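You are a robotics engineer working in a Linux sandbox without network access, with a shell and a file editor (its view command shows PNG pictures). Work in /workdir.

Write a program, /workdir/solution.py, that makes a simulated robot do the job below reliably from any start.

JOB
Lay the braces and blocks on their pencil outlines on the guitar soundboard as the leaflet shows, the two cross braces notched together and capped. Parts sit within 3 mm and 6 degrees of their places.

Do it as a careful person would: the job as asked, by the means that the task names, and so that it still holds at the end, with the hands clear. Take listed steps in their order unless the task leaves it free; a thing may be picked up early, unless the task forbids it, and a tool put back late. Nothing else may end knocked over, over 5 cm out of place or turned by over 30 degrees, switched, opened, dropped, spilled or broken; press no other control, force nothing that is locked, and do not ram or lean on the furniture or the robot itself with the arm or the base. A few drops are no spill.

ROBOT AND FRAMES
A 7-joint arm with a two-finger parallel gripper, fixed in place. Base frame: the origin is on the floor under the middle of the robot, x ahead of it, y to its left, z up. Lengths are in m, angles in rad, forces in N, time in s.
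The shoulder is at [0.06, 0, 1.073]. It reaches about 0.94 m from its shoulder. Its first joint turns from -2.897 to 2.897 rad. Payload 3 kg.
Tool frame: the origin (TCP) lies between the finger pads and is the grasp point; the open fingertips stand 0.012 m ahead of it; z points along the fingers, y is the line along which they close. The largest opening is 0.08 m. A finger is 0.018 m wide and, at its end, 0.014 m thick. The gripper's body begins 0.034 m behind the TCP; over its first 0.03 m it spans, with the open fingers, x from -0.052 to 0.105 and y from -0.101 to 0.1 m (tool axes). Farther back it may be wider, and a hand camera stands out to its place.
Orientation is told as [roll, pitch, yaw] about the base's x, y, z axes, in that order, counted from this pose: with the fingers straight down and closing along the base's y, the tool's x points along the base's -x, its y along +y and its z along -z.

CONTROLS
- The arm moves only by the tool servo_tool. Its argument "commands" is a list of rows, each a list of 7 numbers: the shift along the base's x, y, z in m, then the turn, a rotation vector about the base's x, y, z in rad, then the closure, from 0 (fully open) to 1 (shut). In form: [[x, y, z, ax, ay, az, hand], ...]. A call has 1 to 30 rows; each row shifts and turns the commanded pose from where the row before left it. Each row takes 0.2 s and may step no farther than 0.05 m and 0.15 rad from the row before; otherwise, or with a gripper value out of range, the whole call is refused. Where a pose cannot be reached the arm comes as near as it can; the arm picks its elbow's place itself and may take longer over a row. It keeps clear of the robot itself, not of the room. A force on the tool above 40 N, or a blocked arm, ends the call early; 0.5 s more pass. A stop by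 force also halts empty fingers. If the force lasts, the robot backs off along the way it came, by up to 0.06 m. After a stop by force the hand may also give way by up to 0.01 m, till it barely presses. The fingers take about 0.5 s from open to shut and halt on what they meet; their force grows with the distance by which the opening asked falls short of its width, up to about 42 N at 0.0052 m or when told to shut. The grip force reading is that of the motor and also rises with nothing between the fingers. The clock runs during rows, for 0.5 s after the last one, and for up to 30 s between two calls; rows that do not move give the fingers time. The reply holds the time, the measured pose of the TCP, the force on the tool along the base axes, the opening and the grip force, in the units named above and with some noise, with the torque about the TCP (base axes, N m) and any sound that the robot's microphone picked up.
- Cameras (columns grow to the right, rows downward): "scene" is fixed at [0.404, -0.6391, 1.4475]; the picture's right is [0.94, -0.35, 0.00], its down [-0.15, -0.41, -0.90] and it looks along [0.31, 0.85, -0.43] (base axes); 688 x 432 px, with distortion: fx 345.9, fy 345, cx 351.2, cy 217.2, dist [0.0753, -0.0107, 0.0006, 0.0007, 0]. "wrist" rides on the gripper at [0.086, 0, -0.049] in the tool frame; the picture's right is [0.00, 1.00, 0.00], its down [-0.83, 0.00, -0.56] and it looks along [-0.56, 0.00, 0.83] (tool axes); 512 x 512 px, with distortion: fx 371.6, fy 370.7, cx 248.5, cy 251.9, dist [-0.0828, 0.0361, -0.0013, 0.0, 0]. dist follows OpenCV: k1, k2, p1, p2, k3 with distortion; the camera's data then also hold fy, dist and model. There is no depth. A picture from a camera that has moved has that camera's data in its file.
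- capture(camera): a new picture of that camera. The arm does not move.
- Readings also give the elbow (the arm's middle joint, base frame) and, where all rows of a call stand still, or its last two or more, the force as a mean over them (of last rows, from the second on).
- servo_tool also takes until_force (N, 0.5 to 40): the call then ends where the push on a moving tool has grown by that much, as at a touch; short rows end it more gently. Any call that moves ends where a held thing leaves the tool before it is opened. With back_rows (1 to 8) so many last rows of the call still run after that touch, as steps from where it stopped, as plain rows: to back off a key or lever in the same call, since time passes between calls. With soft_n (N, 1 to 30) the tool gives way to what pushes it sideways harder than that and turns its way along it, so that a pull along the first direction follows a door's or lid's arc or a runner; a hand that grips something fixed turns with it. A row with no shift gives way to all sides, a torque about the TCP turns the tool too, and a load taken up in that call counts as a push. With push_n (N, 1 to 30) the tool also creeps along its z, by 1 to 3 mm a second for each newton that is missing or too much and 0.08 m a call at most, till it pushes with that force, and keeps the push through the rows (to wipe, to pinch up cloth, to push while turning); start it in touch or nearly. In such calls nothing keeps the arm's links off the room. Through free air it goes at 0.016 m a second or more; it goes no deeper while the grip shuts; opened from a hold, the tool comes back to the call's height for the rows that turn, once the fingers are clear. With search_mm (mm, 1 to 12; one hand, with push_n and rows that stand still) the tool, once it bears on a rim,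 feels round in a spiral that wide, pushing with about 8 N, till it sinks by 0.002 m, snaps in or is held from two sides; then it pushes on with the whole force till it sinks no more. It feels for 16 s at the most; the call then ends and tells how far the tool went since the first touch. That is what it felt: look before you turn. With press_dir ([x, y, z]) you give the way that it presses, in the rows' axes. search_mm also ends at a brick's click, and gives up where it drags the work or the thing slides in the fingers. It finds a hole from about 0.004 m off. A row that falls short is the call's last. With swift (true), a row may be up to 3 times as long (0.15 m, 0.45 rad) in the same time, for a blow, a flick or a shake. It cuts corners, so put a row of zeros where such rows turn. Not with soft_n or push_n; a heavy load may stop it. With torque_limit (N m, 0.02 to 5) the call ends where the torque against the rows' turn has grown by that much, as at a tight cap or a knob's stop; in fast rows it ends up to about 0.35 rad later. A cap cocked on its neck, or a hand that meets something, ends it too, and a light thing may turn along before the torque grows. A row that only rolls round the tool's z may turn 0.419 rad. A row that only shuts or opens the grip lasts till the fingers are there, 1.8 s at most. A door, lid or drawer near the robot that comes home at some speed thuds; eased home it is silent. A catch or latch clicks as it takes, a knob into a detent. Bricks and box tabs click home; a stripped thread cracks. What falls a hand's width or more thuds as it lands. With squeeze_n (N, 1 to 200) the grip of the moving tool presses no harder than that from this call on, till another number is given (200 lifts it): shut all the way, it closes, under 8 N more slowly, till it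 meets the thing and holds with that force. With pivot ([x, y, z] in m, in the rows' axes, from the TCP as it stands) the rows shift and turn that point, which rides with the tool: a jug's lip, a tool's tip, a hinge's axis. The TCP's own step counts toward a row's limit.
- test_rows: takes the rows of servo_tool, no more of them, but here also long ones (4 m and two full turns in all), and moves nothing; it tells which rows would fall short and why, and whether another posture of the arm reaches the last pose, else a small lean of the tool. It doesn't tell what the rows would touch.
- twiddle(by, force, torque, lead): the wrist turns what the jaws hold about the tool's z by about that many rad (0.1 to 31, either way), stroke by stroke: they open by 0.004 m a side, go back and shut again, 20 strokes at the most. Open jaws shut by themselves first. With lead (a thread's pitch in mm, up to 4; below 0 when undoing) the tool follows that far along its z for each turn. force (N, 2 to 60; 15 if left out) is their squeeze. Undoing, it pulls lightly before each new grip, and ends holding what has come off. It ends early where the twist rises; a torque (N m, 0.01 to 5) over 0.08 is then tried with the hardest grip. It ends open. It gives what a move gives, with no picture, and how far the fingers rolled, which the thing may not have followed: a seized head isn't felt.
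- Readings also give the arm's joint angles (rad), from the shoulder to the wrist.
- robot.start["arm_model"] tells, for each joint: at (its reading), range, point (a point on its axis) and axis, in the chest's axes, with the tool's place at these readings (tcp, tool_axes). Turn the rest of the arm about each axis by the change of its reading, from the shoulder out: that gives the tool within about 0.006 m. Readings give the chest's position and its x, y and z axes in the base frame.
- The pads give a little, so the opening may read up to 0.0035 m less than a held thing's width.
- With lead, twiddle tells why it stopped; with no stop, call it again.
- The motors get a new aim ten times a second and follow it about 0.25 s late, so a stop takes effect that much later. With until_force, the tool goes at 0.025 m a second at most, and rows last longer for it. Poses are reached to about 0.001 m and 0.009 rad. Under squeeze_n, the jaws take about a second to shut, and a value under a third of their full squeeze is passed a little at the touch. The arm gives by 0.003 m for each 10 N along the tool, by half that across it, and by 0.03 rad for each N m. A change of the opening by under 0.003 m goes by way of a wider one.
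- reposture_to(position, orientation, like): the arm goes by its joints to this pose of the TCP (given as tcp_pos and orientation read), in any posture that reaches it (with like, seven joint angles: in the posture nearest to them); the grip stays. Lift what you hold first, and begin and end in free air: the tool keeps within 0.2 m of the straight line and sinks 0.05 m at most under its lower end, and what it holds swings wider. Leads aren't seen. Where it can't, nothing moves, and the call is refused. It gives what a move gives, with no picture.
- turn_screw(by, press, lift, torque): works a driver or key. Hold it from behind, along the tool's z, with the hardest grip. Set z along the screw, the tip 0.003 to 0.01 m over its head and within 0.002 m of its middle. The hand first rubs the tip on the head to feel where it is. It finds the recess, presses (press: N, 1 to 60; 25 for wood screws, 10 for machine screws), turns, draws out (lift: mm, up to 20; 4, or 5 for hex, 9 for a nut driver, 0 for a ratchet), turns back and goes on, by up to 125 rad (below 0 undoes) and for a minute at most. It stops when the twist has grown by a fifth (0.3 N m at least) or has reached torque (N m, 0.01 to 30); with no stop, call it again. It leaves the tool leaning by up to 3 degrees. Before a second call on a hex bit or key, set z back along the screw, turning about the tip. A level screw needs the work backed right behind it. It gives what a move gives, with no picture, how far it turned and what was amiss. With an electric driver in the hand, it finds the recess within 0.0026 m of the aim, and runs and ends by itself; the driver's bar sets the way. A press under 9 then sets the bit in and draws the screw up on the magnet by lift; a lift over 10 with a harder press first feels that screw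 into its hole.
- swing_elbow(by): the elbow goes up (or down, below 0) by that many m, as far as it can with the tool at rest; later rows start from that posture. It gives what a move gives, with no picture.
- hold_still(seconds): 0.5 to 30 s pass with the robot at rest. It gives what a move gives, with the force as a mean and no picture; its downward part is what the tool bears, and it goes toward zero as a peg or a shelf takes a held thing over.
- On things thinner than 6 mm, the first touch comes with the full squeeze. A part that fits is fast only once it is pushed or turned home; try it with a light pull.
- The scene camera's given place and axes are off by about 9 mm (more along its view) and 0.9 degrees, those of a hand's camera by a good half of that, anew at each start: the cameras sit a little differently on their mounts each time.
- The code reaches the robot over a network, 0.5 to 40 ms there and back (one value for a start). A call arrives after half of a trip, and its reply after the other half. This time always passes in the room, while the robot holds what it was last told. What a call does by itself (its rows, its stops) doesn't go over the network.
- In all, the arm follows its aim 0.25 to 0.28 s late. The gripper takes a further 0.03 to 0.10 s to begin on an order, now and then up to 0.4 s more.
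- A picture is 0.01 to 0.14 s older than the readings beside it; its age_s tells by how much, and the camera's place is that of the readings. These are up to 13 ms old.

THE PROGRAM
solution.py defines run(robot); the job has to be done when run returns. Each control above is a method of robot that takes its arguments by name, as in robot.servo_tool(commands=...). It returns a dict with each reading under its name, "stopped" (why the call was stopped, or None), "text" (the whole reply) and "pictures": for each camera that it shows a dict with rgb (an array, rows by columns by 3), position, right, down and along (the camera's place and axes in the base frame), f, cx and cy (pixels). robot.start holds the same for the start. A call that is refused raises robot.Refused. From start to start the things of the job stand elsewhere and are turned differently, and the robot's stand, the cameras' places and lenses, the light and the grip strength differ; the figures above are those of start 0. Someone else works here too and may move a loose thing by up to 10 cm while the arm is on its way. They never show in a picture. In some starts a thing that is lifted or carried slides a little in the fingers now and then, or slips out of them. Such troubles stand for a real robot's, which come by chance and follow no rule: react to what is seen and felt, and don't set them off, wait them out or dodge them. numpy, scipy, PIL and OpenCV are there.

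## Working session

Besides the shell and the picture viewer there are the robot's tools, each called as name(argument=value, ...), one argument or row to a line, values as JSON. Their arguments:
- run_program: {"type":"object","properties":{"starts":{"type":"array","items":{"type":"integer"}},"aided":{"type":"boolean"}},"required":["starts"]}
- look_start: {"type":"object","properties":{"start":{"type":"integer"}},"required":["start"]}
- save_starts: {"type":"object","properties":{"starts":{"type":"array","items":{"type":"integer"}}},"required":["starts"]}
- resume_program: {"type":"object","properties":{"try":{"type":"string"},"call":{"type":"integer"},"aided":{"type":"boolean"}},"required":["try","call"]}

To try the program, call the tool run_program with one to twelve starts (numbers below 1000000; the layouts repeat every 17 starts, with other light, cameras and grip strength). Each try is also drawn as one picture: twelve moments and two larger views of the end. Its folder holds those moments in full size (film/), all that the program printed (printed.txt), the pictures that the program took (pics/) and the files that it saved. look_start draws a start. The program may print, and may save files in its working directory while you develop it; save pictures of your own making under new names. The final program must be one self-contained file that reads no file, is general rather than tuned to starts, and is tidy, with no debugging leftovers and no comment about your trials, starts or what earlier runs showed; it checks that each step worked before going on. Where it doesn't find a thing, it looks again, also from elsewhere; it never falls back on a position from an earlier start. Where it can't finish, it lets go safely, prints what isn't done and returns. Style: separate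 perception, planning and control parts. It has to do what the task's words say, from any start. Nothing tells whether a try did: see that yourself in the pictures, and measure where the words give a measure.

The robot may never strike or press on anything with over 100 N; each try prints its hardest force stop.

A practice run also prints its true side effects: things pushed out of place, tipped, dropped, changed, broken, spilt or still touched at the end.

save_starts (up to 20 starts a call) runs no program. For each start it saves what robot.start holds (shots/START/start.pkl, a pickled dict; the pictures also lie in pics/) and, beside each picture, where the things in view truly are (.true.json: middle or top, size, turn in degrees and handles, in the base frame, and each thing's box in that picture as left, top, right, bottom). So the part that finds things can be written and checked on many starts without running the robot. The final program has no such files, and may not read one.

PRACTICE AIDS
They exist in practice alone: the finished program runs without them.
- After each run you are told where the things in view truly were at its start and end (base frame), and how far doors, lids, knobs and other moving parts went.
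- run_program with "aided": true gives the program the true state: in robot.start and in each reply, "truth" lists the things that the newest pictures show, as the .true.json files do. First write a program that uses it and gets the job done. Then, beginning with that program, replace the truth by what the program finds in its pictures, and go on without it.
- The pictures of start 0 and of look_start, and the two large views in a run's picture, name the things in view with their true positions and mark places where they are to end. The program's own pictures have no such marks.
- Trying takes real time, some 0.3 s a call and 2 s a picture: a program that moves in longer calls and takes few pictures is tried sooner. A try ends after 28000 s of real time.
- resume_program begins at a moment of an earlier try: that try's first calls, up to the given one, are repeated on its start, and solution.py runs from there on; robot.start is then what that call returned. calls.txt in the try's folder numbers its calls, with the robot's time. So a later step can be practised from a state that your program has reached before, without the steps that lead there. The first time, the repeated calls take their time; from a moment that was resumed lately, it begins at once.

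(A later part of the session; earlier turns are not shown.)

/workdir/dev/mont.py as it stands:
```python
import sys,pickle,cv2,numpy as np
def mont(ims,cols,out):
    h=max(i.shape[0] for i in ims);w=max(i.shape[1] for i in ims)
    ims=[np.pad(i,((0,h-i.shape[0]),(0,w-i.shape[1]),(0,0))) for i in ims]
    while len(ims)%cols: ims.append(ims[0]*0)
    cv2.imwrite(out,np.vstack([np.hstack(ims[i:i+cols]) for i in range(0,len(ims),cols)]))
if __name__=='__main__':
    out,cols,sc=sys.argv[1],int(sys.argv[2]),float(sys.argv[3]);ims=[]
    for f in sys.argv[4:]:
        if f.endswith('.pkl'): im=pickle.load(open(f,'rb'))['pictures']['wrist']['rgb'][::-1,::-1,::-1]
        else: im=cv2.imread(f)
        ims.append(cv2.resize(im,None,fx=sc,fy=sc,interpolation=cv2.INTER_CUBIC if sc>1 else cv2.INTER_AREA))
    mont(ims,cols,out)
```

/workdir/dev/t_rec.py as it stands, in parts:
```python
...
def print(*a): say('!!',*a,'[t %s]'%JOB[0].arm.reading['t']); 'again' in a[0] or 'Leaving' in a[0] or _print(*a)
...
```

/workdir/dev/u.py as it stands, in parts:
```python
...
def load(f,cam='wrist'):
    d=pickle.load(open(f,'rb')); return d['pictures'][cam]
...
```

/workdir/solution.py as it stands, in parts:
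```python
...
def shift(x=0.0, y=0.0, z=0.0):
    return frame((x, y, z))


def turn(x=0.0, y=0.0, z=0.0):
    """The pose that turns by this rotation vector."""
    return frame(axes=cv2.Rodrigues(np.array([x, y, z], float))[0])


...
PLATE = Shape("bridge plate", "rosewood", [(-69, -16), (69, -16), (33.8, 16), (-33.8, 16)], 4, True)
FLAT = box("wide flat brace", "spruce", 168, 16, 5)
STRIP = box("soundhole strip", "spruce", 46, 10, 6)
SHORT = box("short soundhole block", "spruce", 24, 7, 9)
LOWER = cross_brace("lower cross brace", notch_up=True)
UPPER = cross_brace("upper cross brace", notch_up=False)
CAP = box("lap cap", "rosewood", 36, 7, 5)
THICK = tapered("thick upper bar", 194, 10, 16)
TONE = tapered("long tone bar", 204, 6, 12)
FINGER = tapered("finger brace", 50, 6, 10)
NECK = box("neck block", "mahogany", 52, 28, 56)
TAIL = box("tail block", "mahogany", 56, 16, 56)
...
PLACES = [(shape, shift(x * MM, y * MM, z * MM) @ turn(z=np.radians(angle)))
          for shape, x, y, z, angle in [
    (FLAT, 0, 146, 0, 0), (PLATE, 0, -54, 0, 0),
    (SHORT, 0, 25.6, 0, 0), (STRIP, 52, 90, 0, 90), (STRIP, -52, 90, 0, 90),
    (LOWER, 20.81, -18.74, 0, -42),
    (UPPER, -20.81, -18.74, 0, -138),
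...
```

```bash
cd /workdir; cp solution.py /workdir/dev/final_027.py; cat > dev/endcheck.py <<'EOF'
# endcheck.py file : lines "start: code x y deg; ..." (mm) against the true soundboard pose of the layout
exec(open('/workdir/dev/lib.py').read())
K=dict(P=PLATE,W=FLAT,S=STRIP,B=SHORT,L=LOWER,U=UPPER,C=CAP,K=THICK,T=TONE,N=NECK,E=TAIL,F=FINGER)
def board(l):
    cs=[]
    for f in glob.glob('/workdir/shots/*/pics/*.true.json'):
        if int(f.split('/')[3])%17==l:
            d=json.load(open(f)); cs+=[t for t in (d if isinstance(d,list) else d.get('things',[])) if t['name']=='guitar soundboard']
    for f in glob.glob('/workdir/runs/02[36]_start*/rec.pkl'):
        if not cs and int(f.split('start')[1].split('/')[0])%17==l:
            cs+=[t for e in pickle.load(open(f,'rb'))['log'] for t in e['truth'] or [] if t['name']=='guitar soundboard'][:1]
    t=cs[0]; return shift(*t['centre'])@turn(z=np.radians(t['yaw']+90))@shift(y=0.008)
for line in open(sys.argv[1]):
    s,rest=line.split(':'); B=board(int(s)%17); yaw=np.degrees(np.arctan2(B[1,0],B[0,0])); E=[]
    for item in rest.split(';'):
        k,x,y,a=item.split(); sh=K[k]; a=float(a)+(90 if sh in(PLATE,NECK,TAIL) else 0); per=360 if sh in(PLATE,LOWER,UPPER) else 180
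        E.append(min((np.hypot(*((B@p)[:2,3]*1e3-(float(x),float(y)))),abs((a-yaw-np.degrees(np.arctan2(p[1,0],p[0,0]))+per/2)%per-per/2)) for q,p in PLACES if q is sh))
    print(s,len(E),'listed; worst %.1f mm %.1f deg'%tuple(np.max(E,axis=0)))
EOF
cat > /tmp/end027.txt <<'EOF'
1005: P 495 331 -45;W 355 472 45;S 430 470 135;S 357 397 135;B 440 387 -135;L 485 371 2;U 456 342 -93;C 457 369 3;K 370 457 45;T 550 252 30;T 546 297 33;N 335 492 135;E 596 232 -45;F 421 267 -3;F 560 406 93;F 518 404 93
1006: P 425 331 -45;W 284 472 45;S 360 470 135;S 287 397 135;B 369 387 -135;L 415 371 3;U 385 342 -93;C 387 369 3;K 300 457 -135;T 479 253 30;T 476 296 33;N 264 493 -45;E 525 232 -45;F 489 406 93;F 447 403 93;F 353 309 -3
1008: P 435 -116 -90;W 435 84 0;S 487 29 90;S 383 28 90;B 436 -36 0;L 456 -81 -43;U 415 -80 -138;C 435 -63 -42;K 436 61 -180;T 419 -210 165;T 445 -176 -12;N 435 113 90;E 435 -257 90;F 534 -108 48;F 502 -80 48;F 369 -81 -48
1009: P 485 -67 -90;W 486 134 0;S 434 79 -90;L 506 -31 -42;U 465 -31 -138;K 485 111 180;T 468 -160 -15;T 496 -127 -13;E 485 -207 90;F 583 -58 48;F 418 -31 -48;F 387 -58 -48
1010: P 496 332 -45;W 354 473 45;S 431 470 135;B 440 388 45;L 485 372 3;U 456 342 -93;C 458 370 3;K 370 457 45;T 547 296 33;T 550 253 30;N 335 493 -45;E 595 232 -45;F 560 406 93;F 518 404 93;F 424 310 -3
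1011: P 585 34 -89;W 586 234 0;S 637 179 90;S 533 178 90;L 606 69 -43;U 564 69 -138;C 586 88 -42;K 584 211 0;T 568 -59 -15;T 597 -27 -12;N 585 262 90;E 584 -107 90;F 683 41 48;F 652 69 48;F 519 70 132;F 487 41 -48
1012: P 460 367 -45;W 319 509 45;S 395 506 135;S 322 432 135;B 404 423 -135;L 451 407 3;U 421 377 -93;C 422 406 3;K 336 493 45;T 512 331 32;T 514 288 30;N 299 529 135;E 559 267 -45;F 524 441 93;F 483 439 93;F 388 345 -3
1015: P 536 -16 -90;W 535 184 0;S 587 128 90;S 484 128 90;B 535 63 0;L 556 19 -43;U 515 19 -138;C 535 38 -42;K 536 161 0;T 518 -110 -15;T 546 -76 167;N 536 212 -90;E 535 -157 90;F 633 -9 48;F 603 19 48;F 468 20 -48
1016: P 460 367 -45;W 320 509 45;S 396 505 135;S 322 433 135;B 405 423 -135;L 451 407 3;U 421 377 -93;C 423 405 3;K 335 492 45;T 515 288 30;T 511 331 33;N 299 528 135;E 560 267 135;F 525 441 93;F 483 439 93;F 388 345 -3
1017: P 425 262 -45;W 284 403 45;S 361 399 135;S 286 326 135;B 369 317 -135;L 415 301 3;U 385 271 -93;C 387 298 3;K 301 386 45;T 476 225 33;T 480 183 -150;N 264 423 135;E 525 161 -45;F 489 336 93;F 447 333 93;F 352 239 -3
1019: P 485 34 -90;L 506 69 -42;U 464 69 -138;C 485 88 -42;T 468 -60 -15;T 496 -27 168;E 486 -107 90;F 583 41 48;F 553 70 48;F 418 69 132;F 387 41 -49
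EOF
timeout 120 python3 dev/endcheck.py /tmp/end027.txt; ls runs/027_start1007/pics | tail -4; ls runs/027_start1007/pics | wc -l; python3 - <<'EOF'
import cv2,glob,numpy as np
ims=[]
for d in sorted(glob.glob('/workdir/runs/027_start*')):
    im=cv2.imread(d+'/film.png')[600:1000,760:1160].copy(); cv2.putText(im,d[-4:],(5,390),0,0.8,(255,255,255),2); ims.append(im)
cv2.imwrite('/workdir/v/end027.png',np.vstack([np.hstack(ims[i:i+4]) for i in (0,4,8)]))
EOF
```

```text
991_wrist.json
991_wrist.png
995_wrist.json
995_wrist.png
370Traceback (most recent call last):
  File "/workdir/dev/endcheck.py", line 14, in <module>
    s,rest=line.split(':'); B=board(int(s)%17); yaw=np.degrees(np.arctan2(B[1,0],B[0,0])); E=[]
                              ~~~~~^^^^^^^^^^^
  File "/workdir/dev/endcheck.py", line 12, in board
    t=cs[0]; return shift(*t['centre'])@turn(z=np.radians(t['yaw']+90))@shift(y=0.008)
      ~~^^^
IndexError: list index out of range
```

View /workdir/v/end027.png

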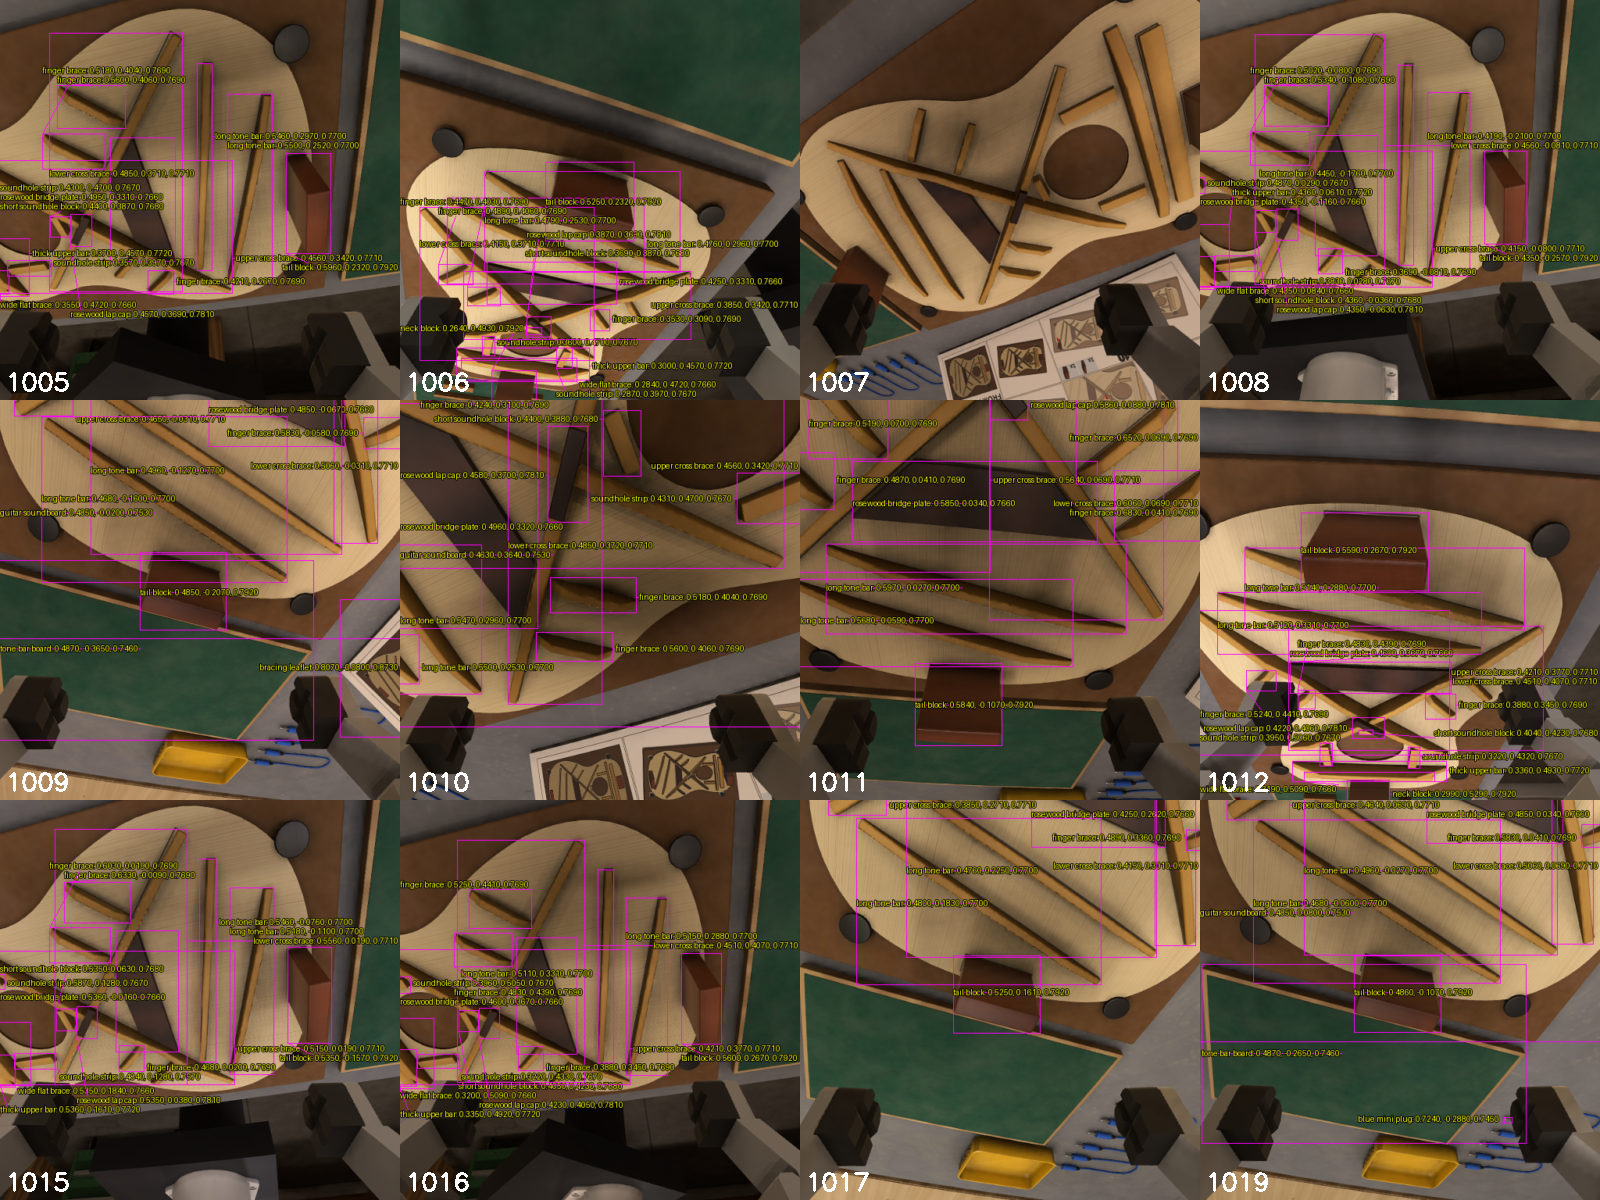

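```bash
cd /workdir && cmp solution.py dev/final_027.py && echo same && wc solution.py && cat dev/endcheck.py && head -c 2500 /tmp/end027.txt && ls runs/027 | head -30 && ls shots | head -80
```

```text
same
  2286  13359 112282 solution.py
# endcheck.py file : lines "start: code x y deg; ..." (mm) against the true soundboard pose of the layout
exec(open('/workdir/dev/lib.py').read())
K=dict(P=PLATE,W=FLAT,S=STRIP,B=SHORT,L=LOWER,U=UPPER,C=CAP,K=THICK,T=TONE,N=NECK,E=TAIL,F=FINGER)
def board(l):
    cs=[]
    for f in glob.glob('/workdir/shots/*/pics/*.true.json'):
        if int(f.split('/')[3])%17==l:
            d=json.load(open(f)); cs+=[t for t in (d if isinstance(d,list) else d.get('things',[])) if t['name']=='guitar soundboard']
    for f in glob.glob('/workdir/runs/02[36]_start*/rec.pkl'):
        if not cs and int(f.split('start')[1].split('/')[0])%17==l:
            cs+=[t for e in pickle.load(open(f,'rb'))['log'] for t in e['truth'] or [] if t['name']=='guitar soundboard'][:1]
    t=cs[0]; return shift(*t['centre'])@turn(z=np.radians(t['yaw']+90))@shift(y=0.008)
for line in open(sys.argv[1]):
    s,rest=line.split(':'); B=board(int(s)%17); yaw=np.degrees(np.arctan2(B[1,0],B[0,0])); E=[]
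    for item in rest.split(';'):
        k,x,y,a=item.split(); sh=K[k]; a=float(a)+(90 if sh in(PLATE,NECK,TAIL) else 0); per=360 if sh in(PLATE,LOWER,UPPER) else 180
        E.append(min((np.hypot(*((B@p)[:2,3]*1e3-(float(x),float(y)))),abs((a-yaw-np.degrees(np.arctan2(p[1,0],p[0,0]))+per/2)%per-per/2)) for q,p in PLACES if q is sh))
    print(s,len(E),'listed; worst %.1f mm %.1f deg'%tuple(np.max(E,axis=0)))
1005: P 495 331 -45;W 355 472 45;S 430 470 135;S 357 397 135;B 440 387 -135;L 485 371 2;U 456 342 -93;C 457 369 3;K 370 457 45;T 550 252 30;T 546 297 33;N 335 492 135;E 596 232 -45;F 421 267 -3;F 560 406 93;F 518 404 93
1006: P 425 331 -45;W 284 472 45;S 360 470 135;S 287 397 135;B 369 387 -135;L 415 371 3;U 385 342 -93;C 387 369 3;K 300 457 -135;T 479 253 30;T 476 296 33;N 264 493 -45;E 525 232 -45;F 489 406 93;F 447 403 93;F 353 309 -3
1008: P 435 -116 -90;W 435 84 0;S 487 29 90;S 383 28 90;B 436 -36 0;L 456 -81 -43;U 415 -80 -138;C 435 -63 -42;K 436 61 -180;T 419 -210 165;T 445 -176 -12;N 435 113 90;E 435 -257 90;F 534 -108 48;F 502 -80 48;F 369 -81 -48
1009: P 485 -67 -90;W 486 134 0;S 434 79 -90;L 506 -31 -42;U 465 -31 -138;K 485 111 180;T 468 -160 -15;T 496 -127 -13;E 485 -207 90;F 583 -58 48;F 418 -31 -48;F 387 -58 -48
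1010: P 496 332 -45;W 354 473 45;S 431 470 135;B 440 388 45;L 485 372 3;U 456 342 -93;C 458 370 3;K 370 457 45;T 547 296 33;T 550 253 30;N 335 493 -45;E 595 232 -45;F 560 406 93;F 518 404 93;F 424 310 -3
1011: P 585 34 -89;W 586 234 0;S 637 179 90;S 533 178 90;L 606 69 -43;U 564 69 -138;C 586 88 -42;K 584 211 0;T 568 -59 -15;T 597 -27 -12;N 585 262 90;E 584 -107 90;F 683 41 48;F 652 69 48;F 519 70 132;F 487 41 -48
1012: P 460 367 -45;W 319 509 45;S 395 506 135;S 322 432 135;B 404 423 -135;L 451 407 3;U 421 377 -93;C 422 406 3;K 336 493 45;T 512 331 32;T 514 288 30;N 299 529 135;E 559 267 -45;F 524 441 93;F 483 439 93;F 388 345 -3
1015: P 536 -16 -90;W 535 184 0;S 587 128 90;S 484 128 90;B 535 63 0;L 556 19 -43;U 515 19 -138;C 535 38 -42;K 536 161 0;T 518 -110 -15;T 546 -76 167;N 536 212 -90;E 535 -157 90;F 633 -9 48;F 603 19 48;F 468 20 -48
1016: P 460 367 -45;W 320 509 45;S 396 505 135;S 322 433 135;B 405 423 -135;L 451 407 3;U 421 377 -93;C 423 405 3;K 335 492 45;T 515 288 30;T 511 331 33;N 299 528 135;E 560 267 135;F 525 441 93;F 483 439 93;F 388 345 -3
1017: P 425 262 -45;W 284 403 45;S 361 399 135;S 286 326 135;B 369 317 -135;L 415 301 3;U 385 271 -93;C 387 298 3;K 301 386 45;T 476 225 33;T 480 183 -150;N 264 423 135;E 525 161 -45;F 489 336 93;F 447 333 93;F 352 239 -3
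1019: P 485 34 -90;L 506 69 -42;U 464 69 -138;C 485 88 -42;T 468 -60 -15;T 496 -27 168;E 486 -107 90;F 583 41 48;F 553 70 48;F 418 69 132;F 387 41 -49
0
1
10
11
12
13
14
15
16
2
3
4
5
6
7
8
9ls: cannot access 'runs/027': No such file or directory
```

```bash
cd /workdir && python3 - <<'E'
import glob,json
for s in range(17):
    out=[]
    for f in glob.glob(f'shots/{s}/pics/*.true.json'):
        d=json.load(open(f)); L=d if isinstance(d,list) else d.get('things',[])
        out+=[(t['name'],t.get('centre'),t.get('yaw')) for t in L if 'board' in t['name']]
    print(s,out)
E
ls runs | tail -14; ls runs/027_start1007; cat runs/027_start1007/printed.txt
```

```text
0 []
1 []
2 []
3 []
4 []
5 []
6 []
7 []
8 []
9 []
10 []
11 []
12 []
13 []
14 []
15 []
16 []
026_start98
026_start99
027_start1005
027_start1006
027_start1007
027_start1008
027_start1009
027_start1010
027_start1011
027_start1012
027_start1015
027_start1016
027_start1017
027_start1019
calls.txt
film
film.png
pics
printed.txt
solution.py
Trying again: the part slipped out of the fingers.
All parts lie on their outlines.
```

```bash
cd /workdir && cat dev/lib.py | head -40; python3 - <<'E'
import glob,pickle,json
res={}
for f in sorted(glob.glob('/workdir/runs/*/rec.pkl')):
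    s=int(f.split('start')[1].split('/')[0])
    if s%17 in res: continue
    try:
        d=pickle.load(open(f,'rb'))
        for e in d['log']:
            for t in e.get('truth') or []:
                if t['name']=='guitar soundboard':
                    res.setdefault(s%17,(f,t['centre'],t['yaw']))
    except Exception as ex: print(f,repr(ex)[:80])
for k in sorted(res): print(k,res[k])
E
```

```text
import sys,pickle,glob,time,os,json
sys.path.insert(0,'/workdir/dev')
from mont import mont
for _f in sorted(glob.glob('/workdir/'+os.environ.get('SRC','src')+'/*.py')): exec(compile(open(_f).read(),_f,'exec'))
np.set_printoptions(suppress=True,linewidth=170,precision=3)
NAMES={'rosewood bridge plate':PLATE,'wide flat brace':FLAT,'soundhole strip':STRIP,'short soundhole block':SHORT,'lower cross brace':LOWER,'upper cross brace':UPPER,'rosewood lap cap':CAP,'thick upper bar':THICK,'long tone bar':TONE,'neck block':NECK,'tail block':TAIL,'finger brace':FINGER}
class Rec:
    def __init__(self,i):
        f=i if isinstance(i,str) and not i.isdigit() else f'/workdir/rec/{i}.pkl'
        if os.path.isdir(f): f+='/rec.pkl'
        self.r=r=pickle.load(open(f,'rb')); self.log=r['log']; self.tags=[l['tag'] for l in self.log]
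        if self.log[0]['pic'] is None:
            with open(os.path.dirname(f)+'/pics.pkl','rb') as g:
                for l in self.log: l['pic']=pickle.load(g)
        self.calviews=[self.raw(n) for n,t in enumerate(self.tags) if t=='cal']
        self.cal=Calibration(self.calviews,r['board']); self.board=self.cal.board
        self.truth=[]
        for l in [r]+[l for l in self.log if l['tag'] in('cal','survey')][:25]:
            for t in l['truth'] or []:
                if t['name'] in NAMES and not any(t['name']==u['name'] and np.allclose(t['centre'],u['centre'],atol=0.003) for u in self.truth): self.truth.append(t)
    def raw(self,n): l=self.log[n]; return View(l['pic'],l['tool'],l['opening'])
    bench=None
    def view(self,n):
        v=self.cal.correct(self.raw(n))
        if self.bench: self.bench.mark_relief(v)
        return v
    def views(self,tag,most=30): return [self.view(n) for n in [n for n,t in enumerate(self.tags) if t==tag][:most]]
def tpose(t):
    s=NAMES[t['name']]; yaw=t['yaw']+(90 if s in(PLATE,NECK,TAIL) else 0)
    return shift(*t['centre'])@turn(z=np.radians(yaw))@shift(*-s.middle)
def u8(a): return np.clip(a,0,255).astype(np.uint8)[...,::-1].copy()
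def draw(part,view,size=330,others=(),marks=None,gain=1.3):
    px=view.project(part.corners); c=(px.max(0)+px.min(0))/2; h=min(np.ptp(px,axis=0).max()/2+14,256); c=np.clip(c,h,512-h); k=size/(2*h)
    M=np.array([[k,0,(h-c[0])*k],[0,k,(h-c[1])*k]])
    im=cv2.warpAffine(u8(view.smooth*gain),M,(size,size),flags=cv2.INTER_CUBIC)
    pts,pix,out,ol,room=visible_edges(part,view,others,0.002)
    for p,o in zip(pix,ol): cv2.circle(im,tuple(np.round((M@[*p,1])*16).astype(int)),10,(255,255,0) if o else (255,0,255),-1,cv2.LINE_AA,4)
    return im
SH={s.name:s for s in NAMES.values()}
def scene(i):
12 ('/workdir/runs/026_start97/rec.pkl', [0.535, 0.03, 0.753], -90.0)
```

View /workdir/runs/027_start1007/film.png

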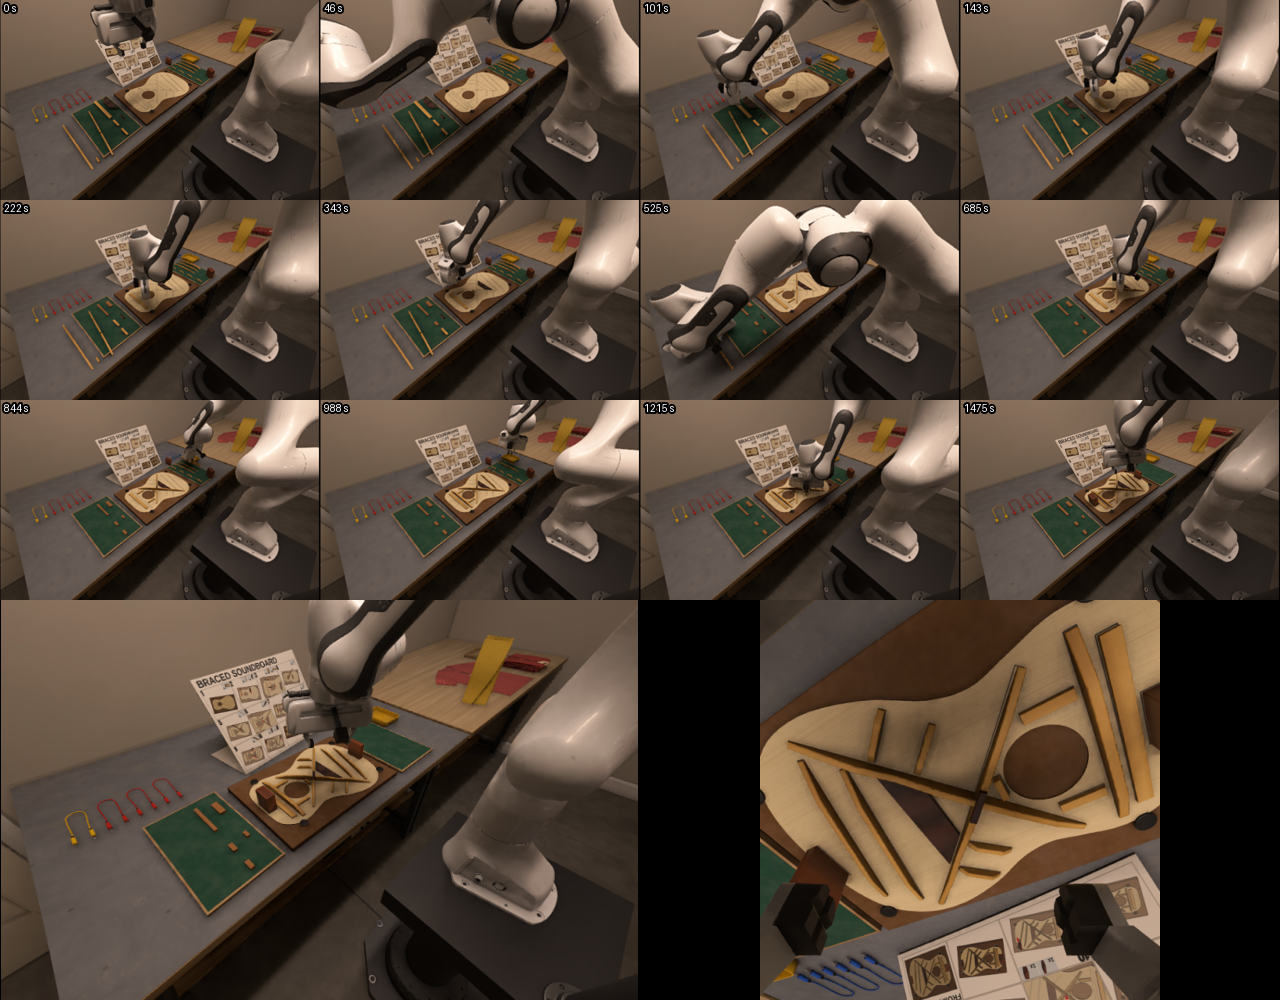

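```bash
cd /workdir && python3 - <<'E'
import glob,json,collections
c=collections.Counter()
for f in glob.glob('shots/*/pics/*.true.json'):
    d=json.load(open(f)); L=d if isinstance(d,list) else d.get('things',[])
    for t in L: c[t['name']]+=1
print(c)
E
cat > dev/endcheck.py <<'E'
# endcheck.py file : lines "start: code x y deg; ..." (mm) against the soundboard's true pose where it was reported, else a best rigid fit
exec(open('/workdir/dev/lib.py').read())
from scipy.optimize import least_squares
K=dict(P=PLATE,W=FLAT,S=STRIP,B=SHORT,L=LOWER,U=UPPER,C=CAP,K=THICK,T=TONE,N=NECK,E=TAIL,F=FINGER)
TRUE={6:(0.485,-0.02,-90),7:(0.463,0.364,-45),10:(0.535,0.08,-90),12:(0.535,0.03,-90),16:(0.485,0.08,-90)}
def pose(x,y,a): return shift(x,y,0)@turn(z=np.radians(a+90))@shift(y=0.008)
def errors(B,items):
    yaw=np.degrees(np.arctan2(B[1,0],B[0,0])); E=[]
    for k,x,y,a in items:
        sh=K[k]; a=float(a)+(90 if sh in(PLATE,NECK,TAIL) else 0); per=360 if sh in(PLATE,LOWER,UPPER) else 180
        E.append(min((np.hypot(*((B@p)[:2,3]*1e3-(float(x),float(y)))),abs((a-yaw-np.degrees(np.arctan2(p[1,0],p[0,0]))+per/2)%per-per/2)) for q,p in PLACES if q is sh))
    return np.array(E)
print(len(PLACES),'places')
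for line in open(sys.argv[1]):
    s,rest=line.split(':'); items=[i.split() for i in rest.split(';')]; l=int(s)%17
    if l in TRUE: q,how=TRUE[l],'true board'
    else:
        _,x,y,a=items[0]; a=float(a); o=(pose(0,0,a)@[p for q,p in PLACES if q is PLATE][0])[:2,3]
        q=least_squares(lambda q:errors(pose(*q),items)[:,0],[float(x)/1e3-o[0],float(y)/1e3-o[1],a],x_scale=[1e-3,1e-3,.3]).x; how='fitted board %s'%np.round(q,4)
    print(s,'layout',l,len(items),'listed; worst %.1f mm %.1f deg'%tuple(errors(pose(*q),items).max(0)),how)
E
python3 dev/endcheck.py /tmp/end027.txt
```

```text
Counter({'finger brace': 108, 'soundhole strip': 68, 'long tone bar': 68, 'rosewood bridge plate': 34, 'wide flat brace': 34, 'lower cross brace': 34, 'upper cross brace': 34, 'thick upper bar': 34, 'neck block': 34, 'tail block': 34, 'rosewood lap cap': 32, 'short soundhole block': 30})
17 places
1005 layout 2 16 listed; worst 1.1 mm 1.0 deg fitted board [  0.463   0.364 -44.983]
1006 layout 3 16 listed; worst 0.8 mm 0.3 deg fitted board [  0.393   0.364 -45.041]
1008 layout 5 16 listed; worst 1.6 mm 1.0 deg fitted board [  0.435  -0.07  -89.966]
1009 layout 6 12 listed; worst 1.4 mm 0.7 deg true board
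1010 layout 7 15 listed; worst 1.1 mm 0.3 deg true board
1011 layout 8 16 listed; worst 1.2 mm 1.0 deg fitted board [  0.585   0.08  -90.036]
1012 layout 9 16 listed; worst 1.1 mm 0.5 deg fitted board [  0.428   0.4   -45.209]
1015 layout 12 16 listed; worst 1.3 mm 1.0 deg true board
1016 layout 13 16 listed; worst 0.9 mm 0.5 deg fitted board [  0.428   0.399 -45.154]
1017 layout 14 16 listed; worst 1.2 mm 0.4 deg fitted board [  0.393   0.293 -45.09 ]
1019 layout 16 11 listed; worst 1.2 mm 1.0 deg true board
```

```bash
cd /workdir && sed -n 1,200p solution.py; grep -nE "open\(|imwrite|pickle|truth|TODO|debug|start [0-9]|trial" solution.py
```

```text
"""Lay the braces and blocks on their pencil outlines on a guitar soundboard.

The program has four parts: the job's drawing, perception, planning and control; the
job at the end strings them together in the leaflet's order.  Lengths are in m and angles
in rad unless a table says otherwise.  Poses are 4 x 4 matrices in the robot's base frame.
The board frame has its origin on the soundboard's face where the cross braces meet,
y toward the neck and z up.
"""
import functools
import itertools
from dataclasses import dataclass, field, replace

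import cv2
import numpy as np
from scipy import ndimage
from scipy.spatial.transform import Rotation

MM = 0.001
UP = np.array([0.0, 0.0, 1.0])


class Trouble(Exception):
    """A step didn't go as planned."""


class FellShort(Trouble):
    """The arm didn't get to a pose."""


class Dropped(Exception):
    """A part has slipped out of the fingers."""


# ======================================================================================
# Geometry
# ======================================================================================

def frame(position=(0, 0, 0), axes=None):
    pose = np.eye(4)
    pose[:3, 3] = position
    if axes is not None:
        pose[:3, :3] = axes
    return pose


def shift(x=0.0, y=0.0, z=0.0):
    return frame((x, y, z))


def turn(x=0.0, y=0.0, z=0.0):
    """The pose that turns by this rotation vector."""
    return frame(axes=cv2.Rodrigues(np.array([x, y, z], float))[0])


def twist(step):
    """The pose for a shift and a rotation vector, given as six numbers."""
    return shift(*step[:3]) @ turn(*step[3:6])


def inverse(pose):
    return frame(-pose[:3, :3].T @ pose[:3, 3], pose[:3, :3].T)


def apply(pose, points):
    return np.asarray(points, float) @ pose[:3, :3].T + pose[:3, 3]


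def rotation_vector(axes):
    return Rotation.from_matrix(axes[:3, :3]).as_rotvec()


def wrap(angle):
    return (angle + np.pi) % (2 * np.pi) - np.pi


def unit(vectors):
    return vectors / np.maximum(np.linalg.norm(vectors, axis=-1, keepdims=True), 1e-12)


def at_height(points, z):
    points = np.asarray(points, float)
    return np.concatenate([points, np.full(points.shape[:-1] + (1,), z)], axis=-1)


def rectangle(length, width, x=0.0, y=0.0):
    return np.array([(1, 1), (-1, 1), (-1, -1), (1, -1)]) * (length / 2, width / 2) + (x, y)


def circle(radius, x=0.0, y=0.0):
    angles = np.linspace(0, 2 * np.pi, 32, endpoint=False)
    return np.c_[x + radius * np.cos(angles), y + radius * np.sin(angles)]


def placed_outline(pose, polygon):
    return apply(pose, at_height(polygon, 0))[:, :2]


def along_outline(polygon, spacing):
    """Evenly spaced points on a closed polygon, and its direction at each."""
    points, directions = [], []
    for a, b in zip(polygon, np.roll(polygon, -1, axis=0)):
        count = max(1, int(np.linalg.norm(b - a) / spacing))
        points.append(a + np.outer((np.arange(count) + 0.5) / count, b - a))
        directions.append(np.tile(unit(b - a), (count, 1)))
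    return np.vstack(points), np.vstack(directions)


def encloses(polygon, points):
    """Which of the points (x, y) lie inside the polygon."""
    spokes = (polygon - points[..., None, :]) @ (1, 1j) + 1e-9 * (1 + 1j)
    return np.abs(np.angle(np.roll(spokes, -1, axis=-1) / spokes).sum(axis=-1)) > np.pi


def fill(image, polygon, value):
    """Paint a polygon that is given in (column, row) pixels."""
    corners = np.round(np.clip(polygon, -1e5, 1e5) * 16).astype(np.int32)
    cv2.fillPoly(image, [corners], value, shift=4)


def robust_fit(residuals, guess, prior, scale, rounds=4):
    """Gauss-Newton with Cauchy weights; prior is each number's spread about zero."""
    values = np.array(guess, float)
    for _ in range(rounds):
        errors = residuals(values)
        slopes = np.array([(residuals(values + 1e-6 * e) - errors) / 1e-6
                           for e in np.eye(len(values))]).T
        spread = max(scale, 2 * np.median(np.abs(errors)))
        weights = 1 / (spread ** 2 + errors ** 2)
        stiffness = 1 / np.square(prior)
        values -= np.linalg.solve(slopes.T @ (slopes * weights[:, None]) + np.diag(stiffness),
                                  slopes.T @ (weights * errors) + stiffness * values)
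    return values


# ======================================================================================
# The job's drawing: the parts, their places and the things that they lie among
# ======================================================================================

QUARTER_TURNS = sorted(np.round(Rotation.create_group("O").as_matrix()), key=lambda m: (-m[2, 2], -m[0, 0]))


class Shape:
    """A part's body: a side profile (x, z, in mm) of one width, or a flat plan (x, y).

    Its origin is in the middle of the face that goes on the soundboard.  Twins are the turns
    that leave the body as it is; stances are its poses at rest on the plane z = 0 with the
    long side along x, the upright one first.
    """

    def __init__(self, name, wood, profile, depth, flat=False):
        self.name, self.tone = name, "spruce" if wood == "spruce" else "dark"
        profile = np.array(profile, float) * MM
        depth *= MM
        count = len(profile)
        if flat:
            ends = [at_height(profile, z) for z in (0, depth)]
        else:
            ends = [at_height(profile, y)[:, [0, 2, 1]] for y in (depth / 2, -depth / 2)]
        self.corners = np.vstack(ends)
        self.size = np.ptp(self.corners, axis=0)
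        self.middle = np.array([0, 0, self.size[2] / 2])
        ring = list(range(count))
        self.faces = [ring[::-1], [count + i for i in ring]]
        self.faces += [[i, (i + 1) % count, (i + 1) % count + count, i + count] for i in ring]
        self.normals = unit(np.array([
            np.cross(self.corners[f], np.roll(self.corners[f], -1, axis=0)).sum(axis=0)
            for f in self.faces]))
        self.footprint = profile if flat else rectangle(*self.size[:2])
        sides = {edge: number for number, face in enumerate(self.faces)
                 for edge in zip(face, np.roll(face, -1))}
        self.edges = np.array([(*edge, number, sides[edge[::-1]]) for edge, number in sides.items()])
        self.twins = [twin for twin in (self.turned(axes) for axes in QUARTER_TURNS)
                      if self.distance(twin, np.eye(4)) < 0.1 * MM]
        self.stances = [np.eye(4)]
        for axes in QUARTER_TURNS:
            spans = np.abs(axes) @ self.size
            stance = shift(z=spans[2] / 2) @ frame(axes=axes) @ shift(*-self.middle)
            if (spans[0] >= spans[1] and spans[2] < 5 * spans[1]
                    and all(self.distance(stance, other) > 0.1 * MM for other in self.stances)):
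                self.stances.append(stance)

    @functools.cache
    def skin(self, spacing):
        """Points all over the body's surface."""
        points = []
        for face, normal in zip(self.faces, self.normals):
            corners = self.corners[face]
            along = unit(corners[1] - corners[0])
            axes = frame(corners[0], np.array([along, np.cross(normal, along), normal]).T)
            outline = apply(inverse(axes), corners)[:, :2]
            grid = Grid(axes, *zip(outline.min(axis=0), outline.max(axis=0)), spacing)
            points += [grid.points()[encloses(outline, grid.local(*np.indices(grid.shape)))],
                       along_outline(corners, spacing)[0], corners]
        return np.vstack(points)

    def turned(self, axes):
        return shift(*self.middle) @ frame(axes=axes) @ shift(*-self.middle)

    def distance(self, pose, other):
        """How far the body's corners in one pose are from the nearest ones in the other."""
514:                seat, trial = poses(values)
515:                slips = [inverse(tool) @ trial @ camera @ inverse(seat) for tool, camera in sightings]
```

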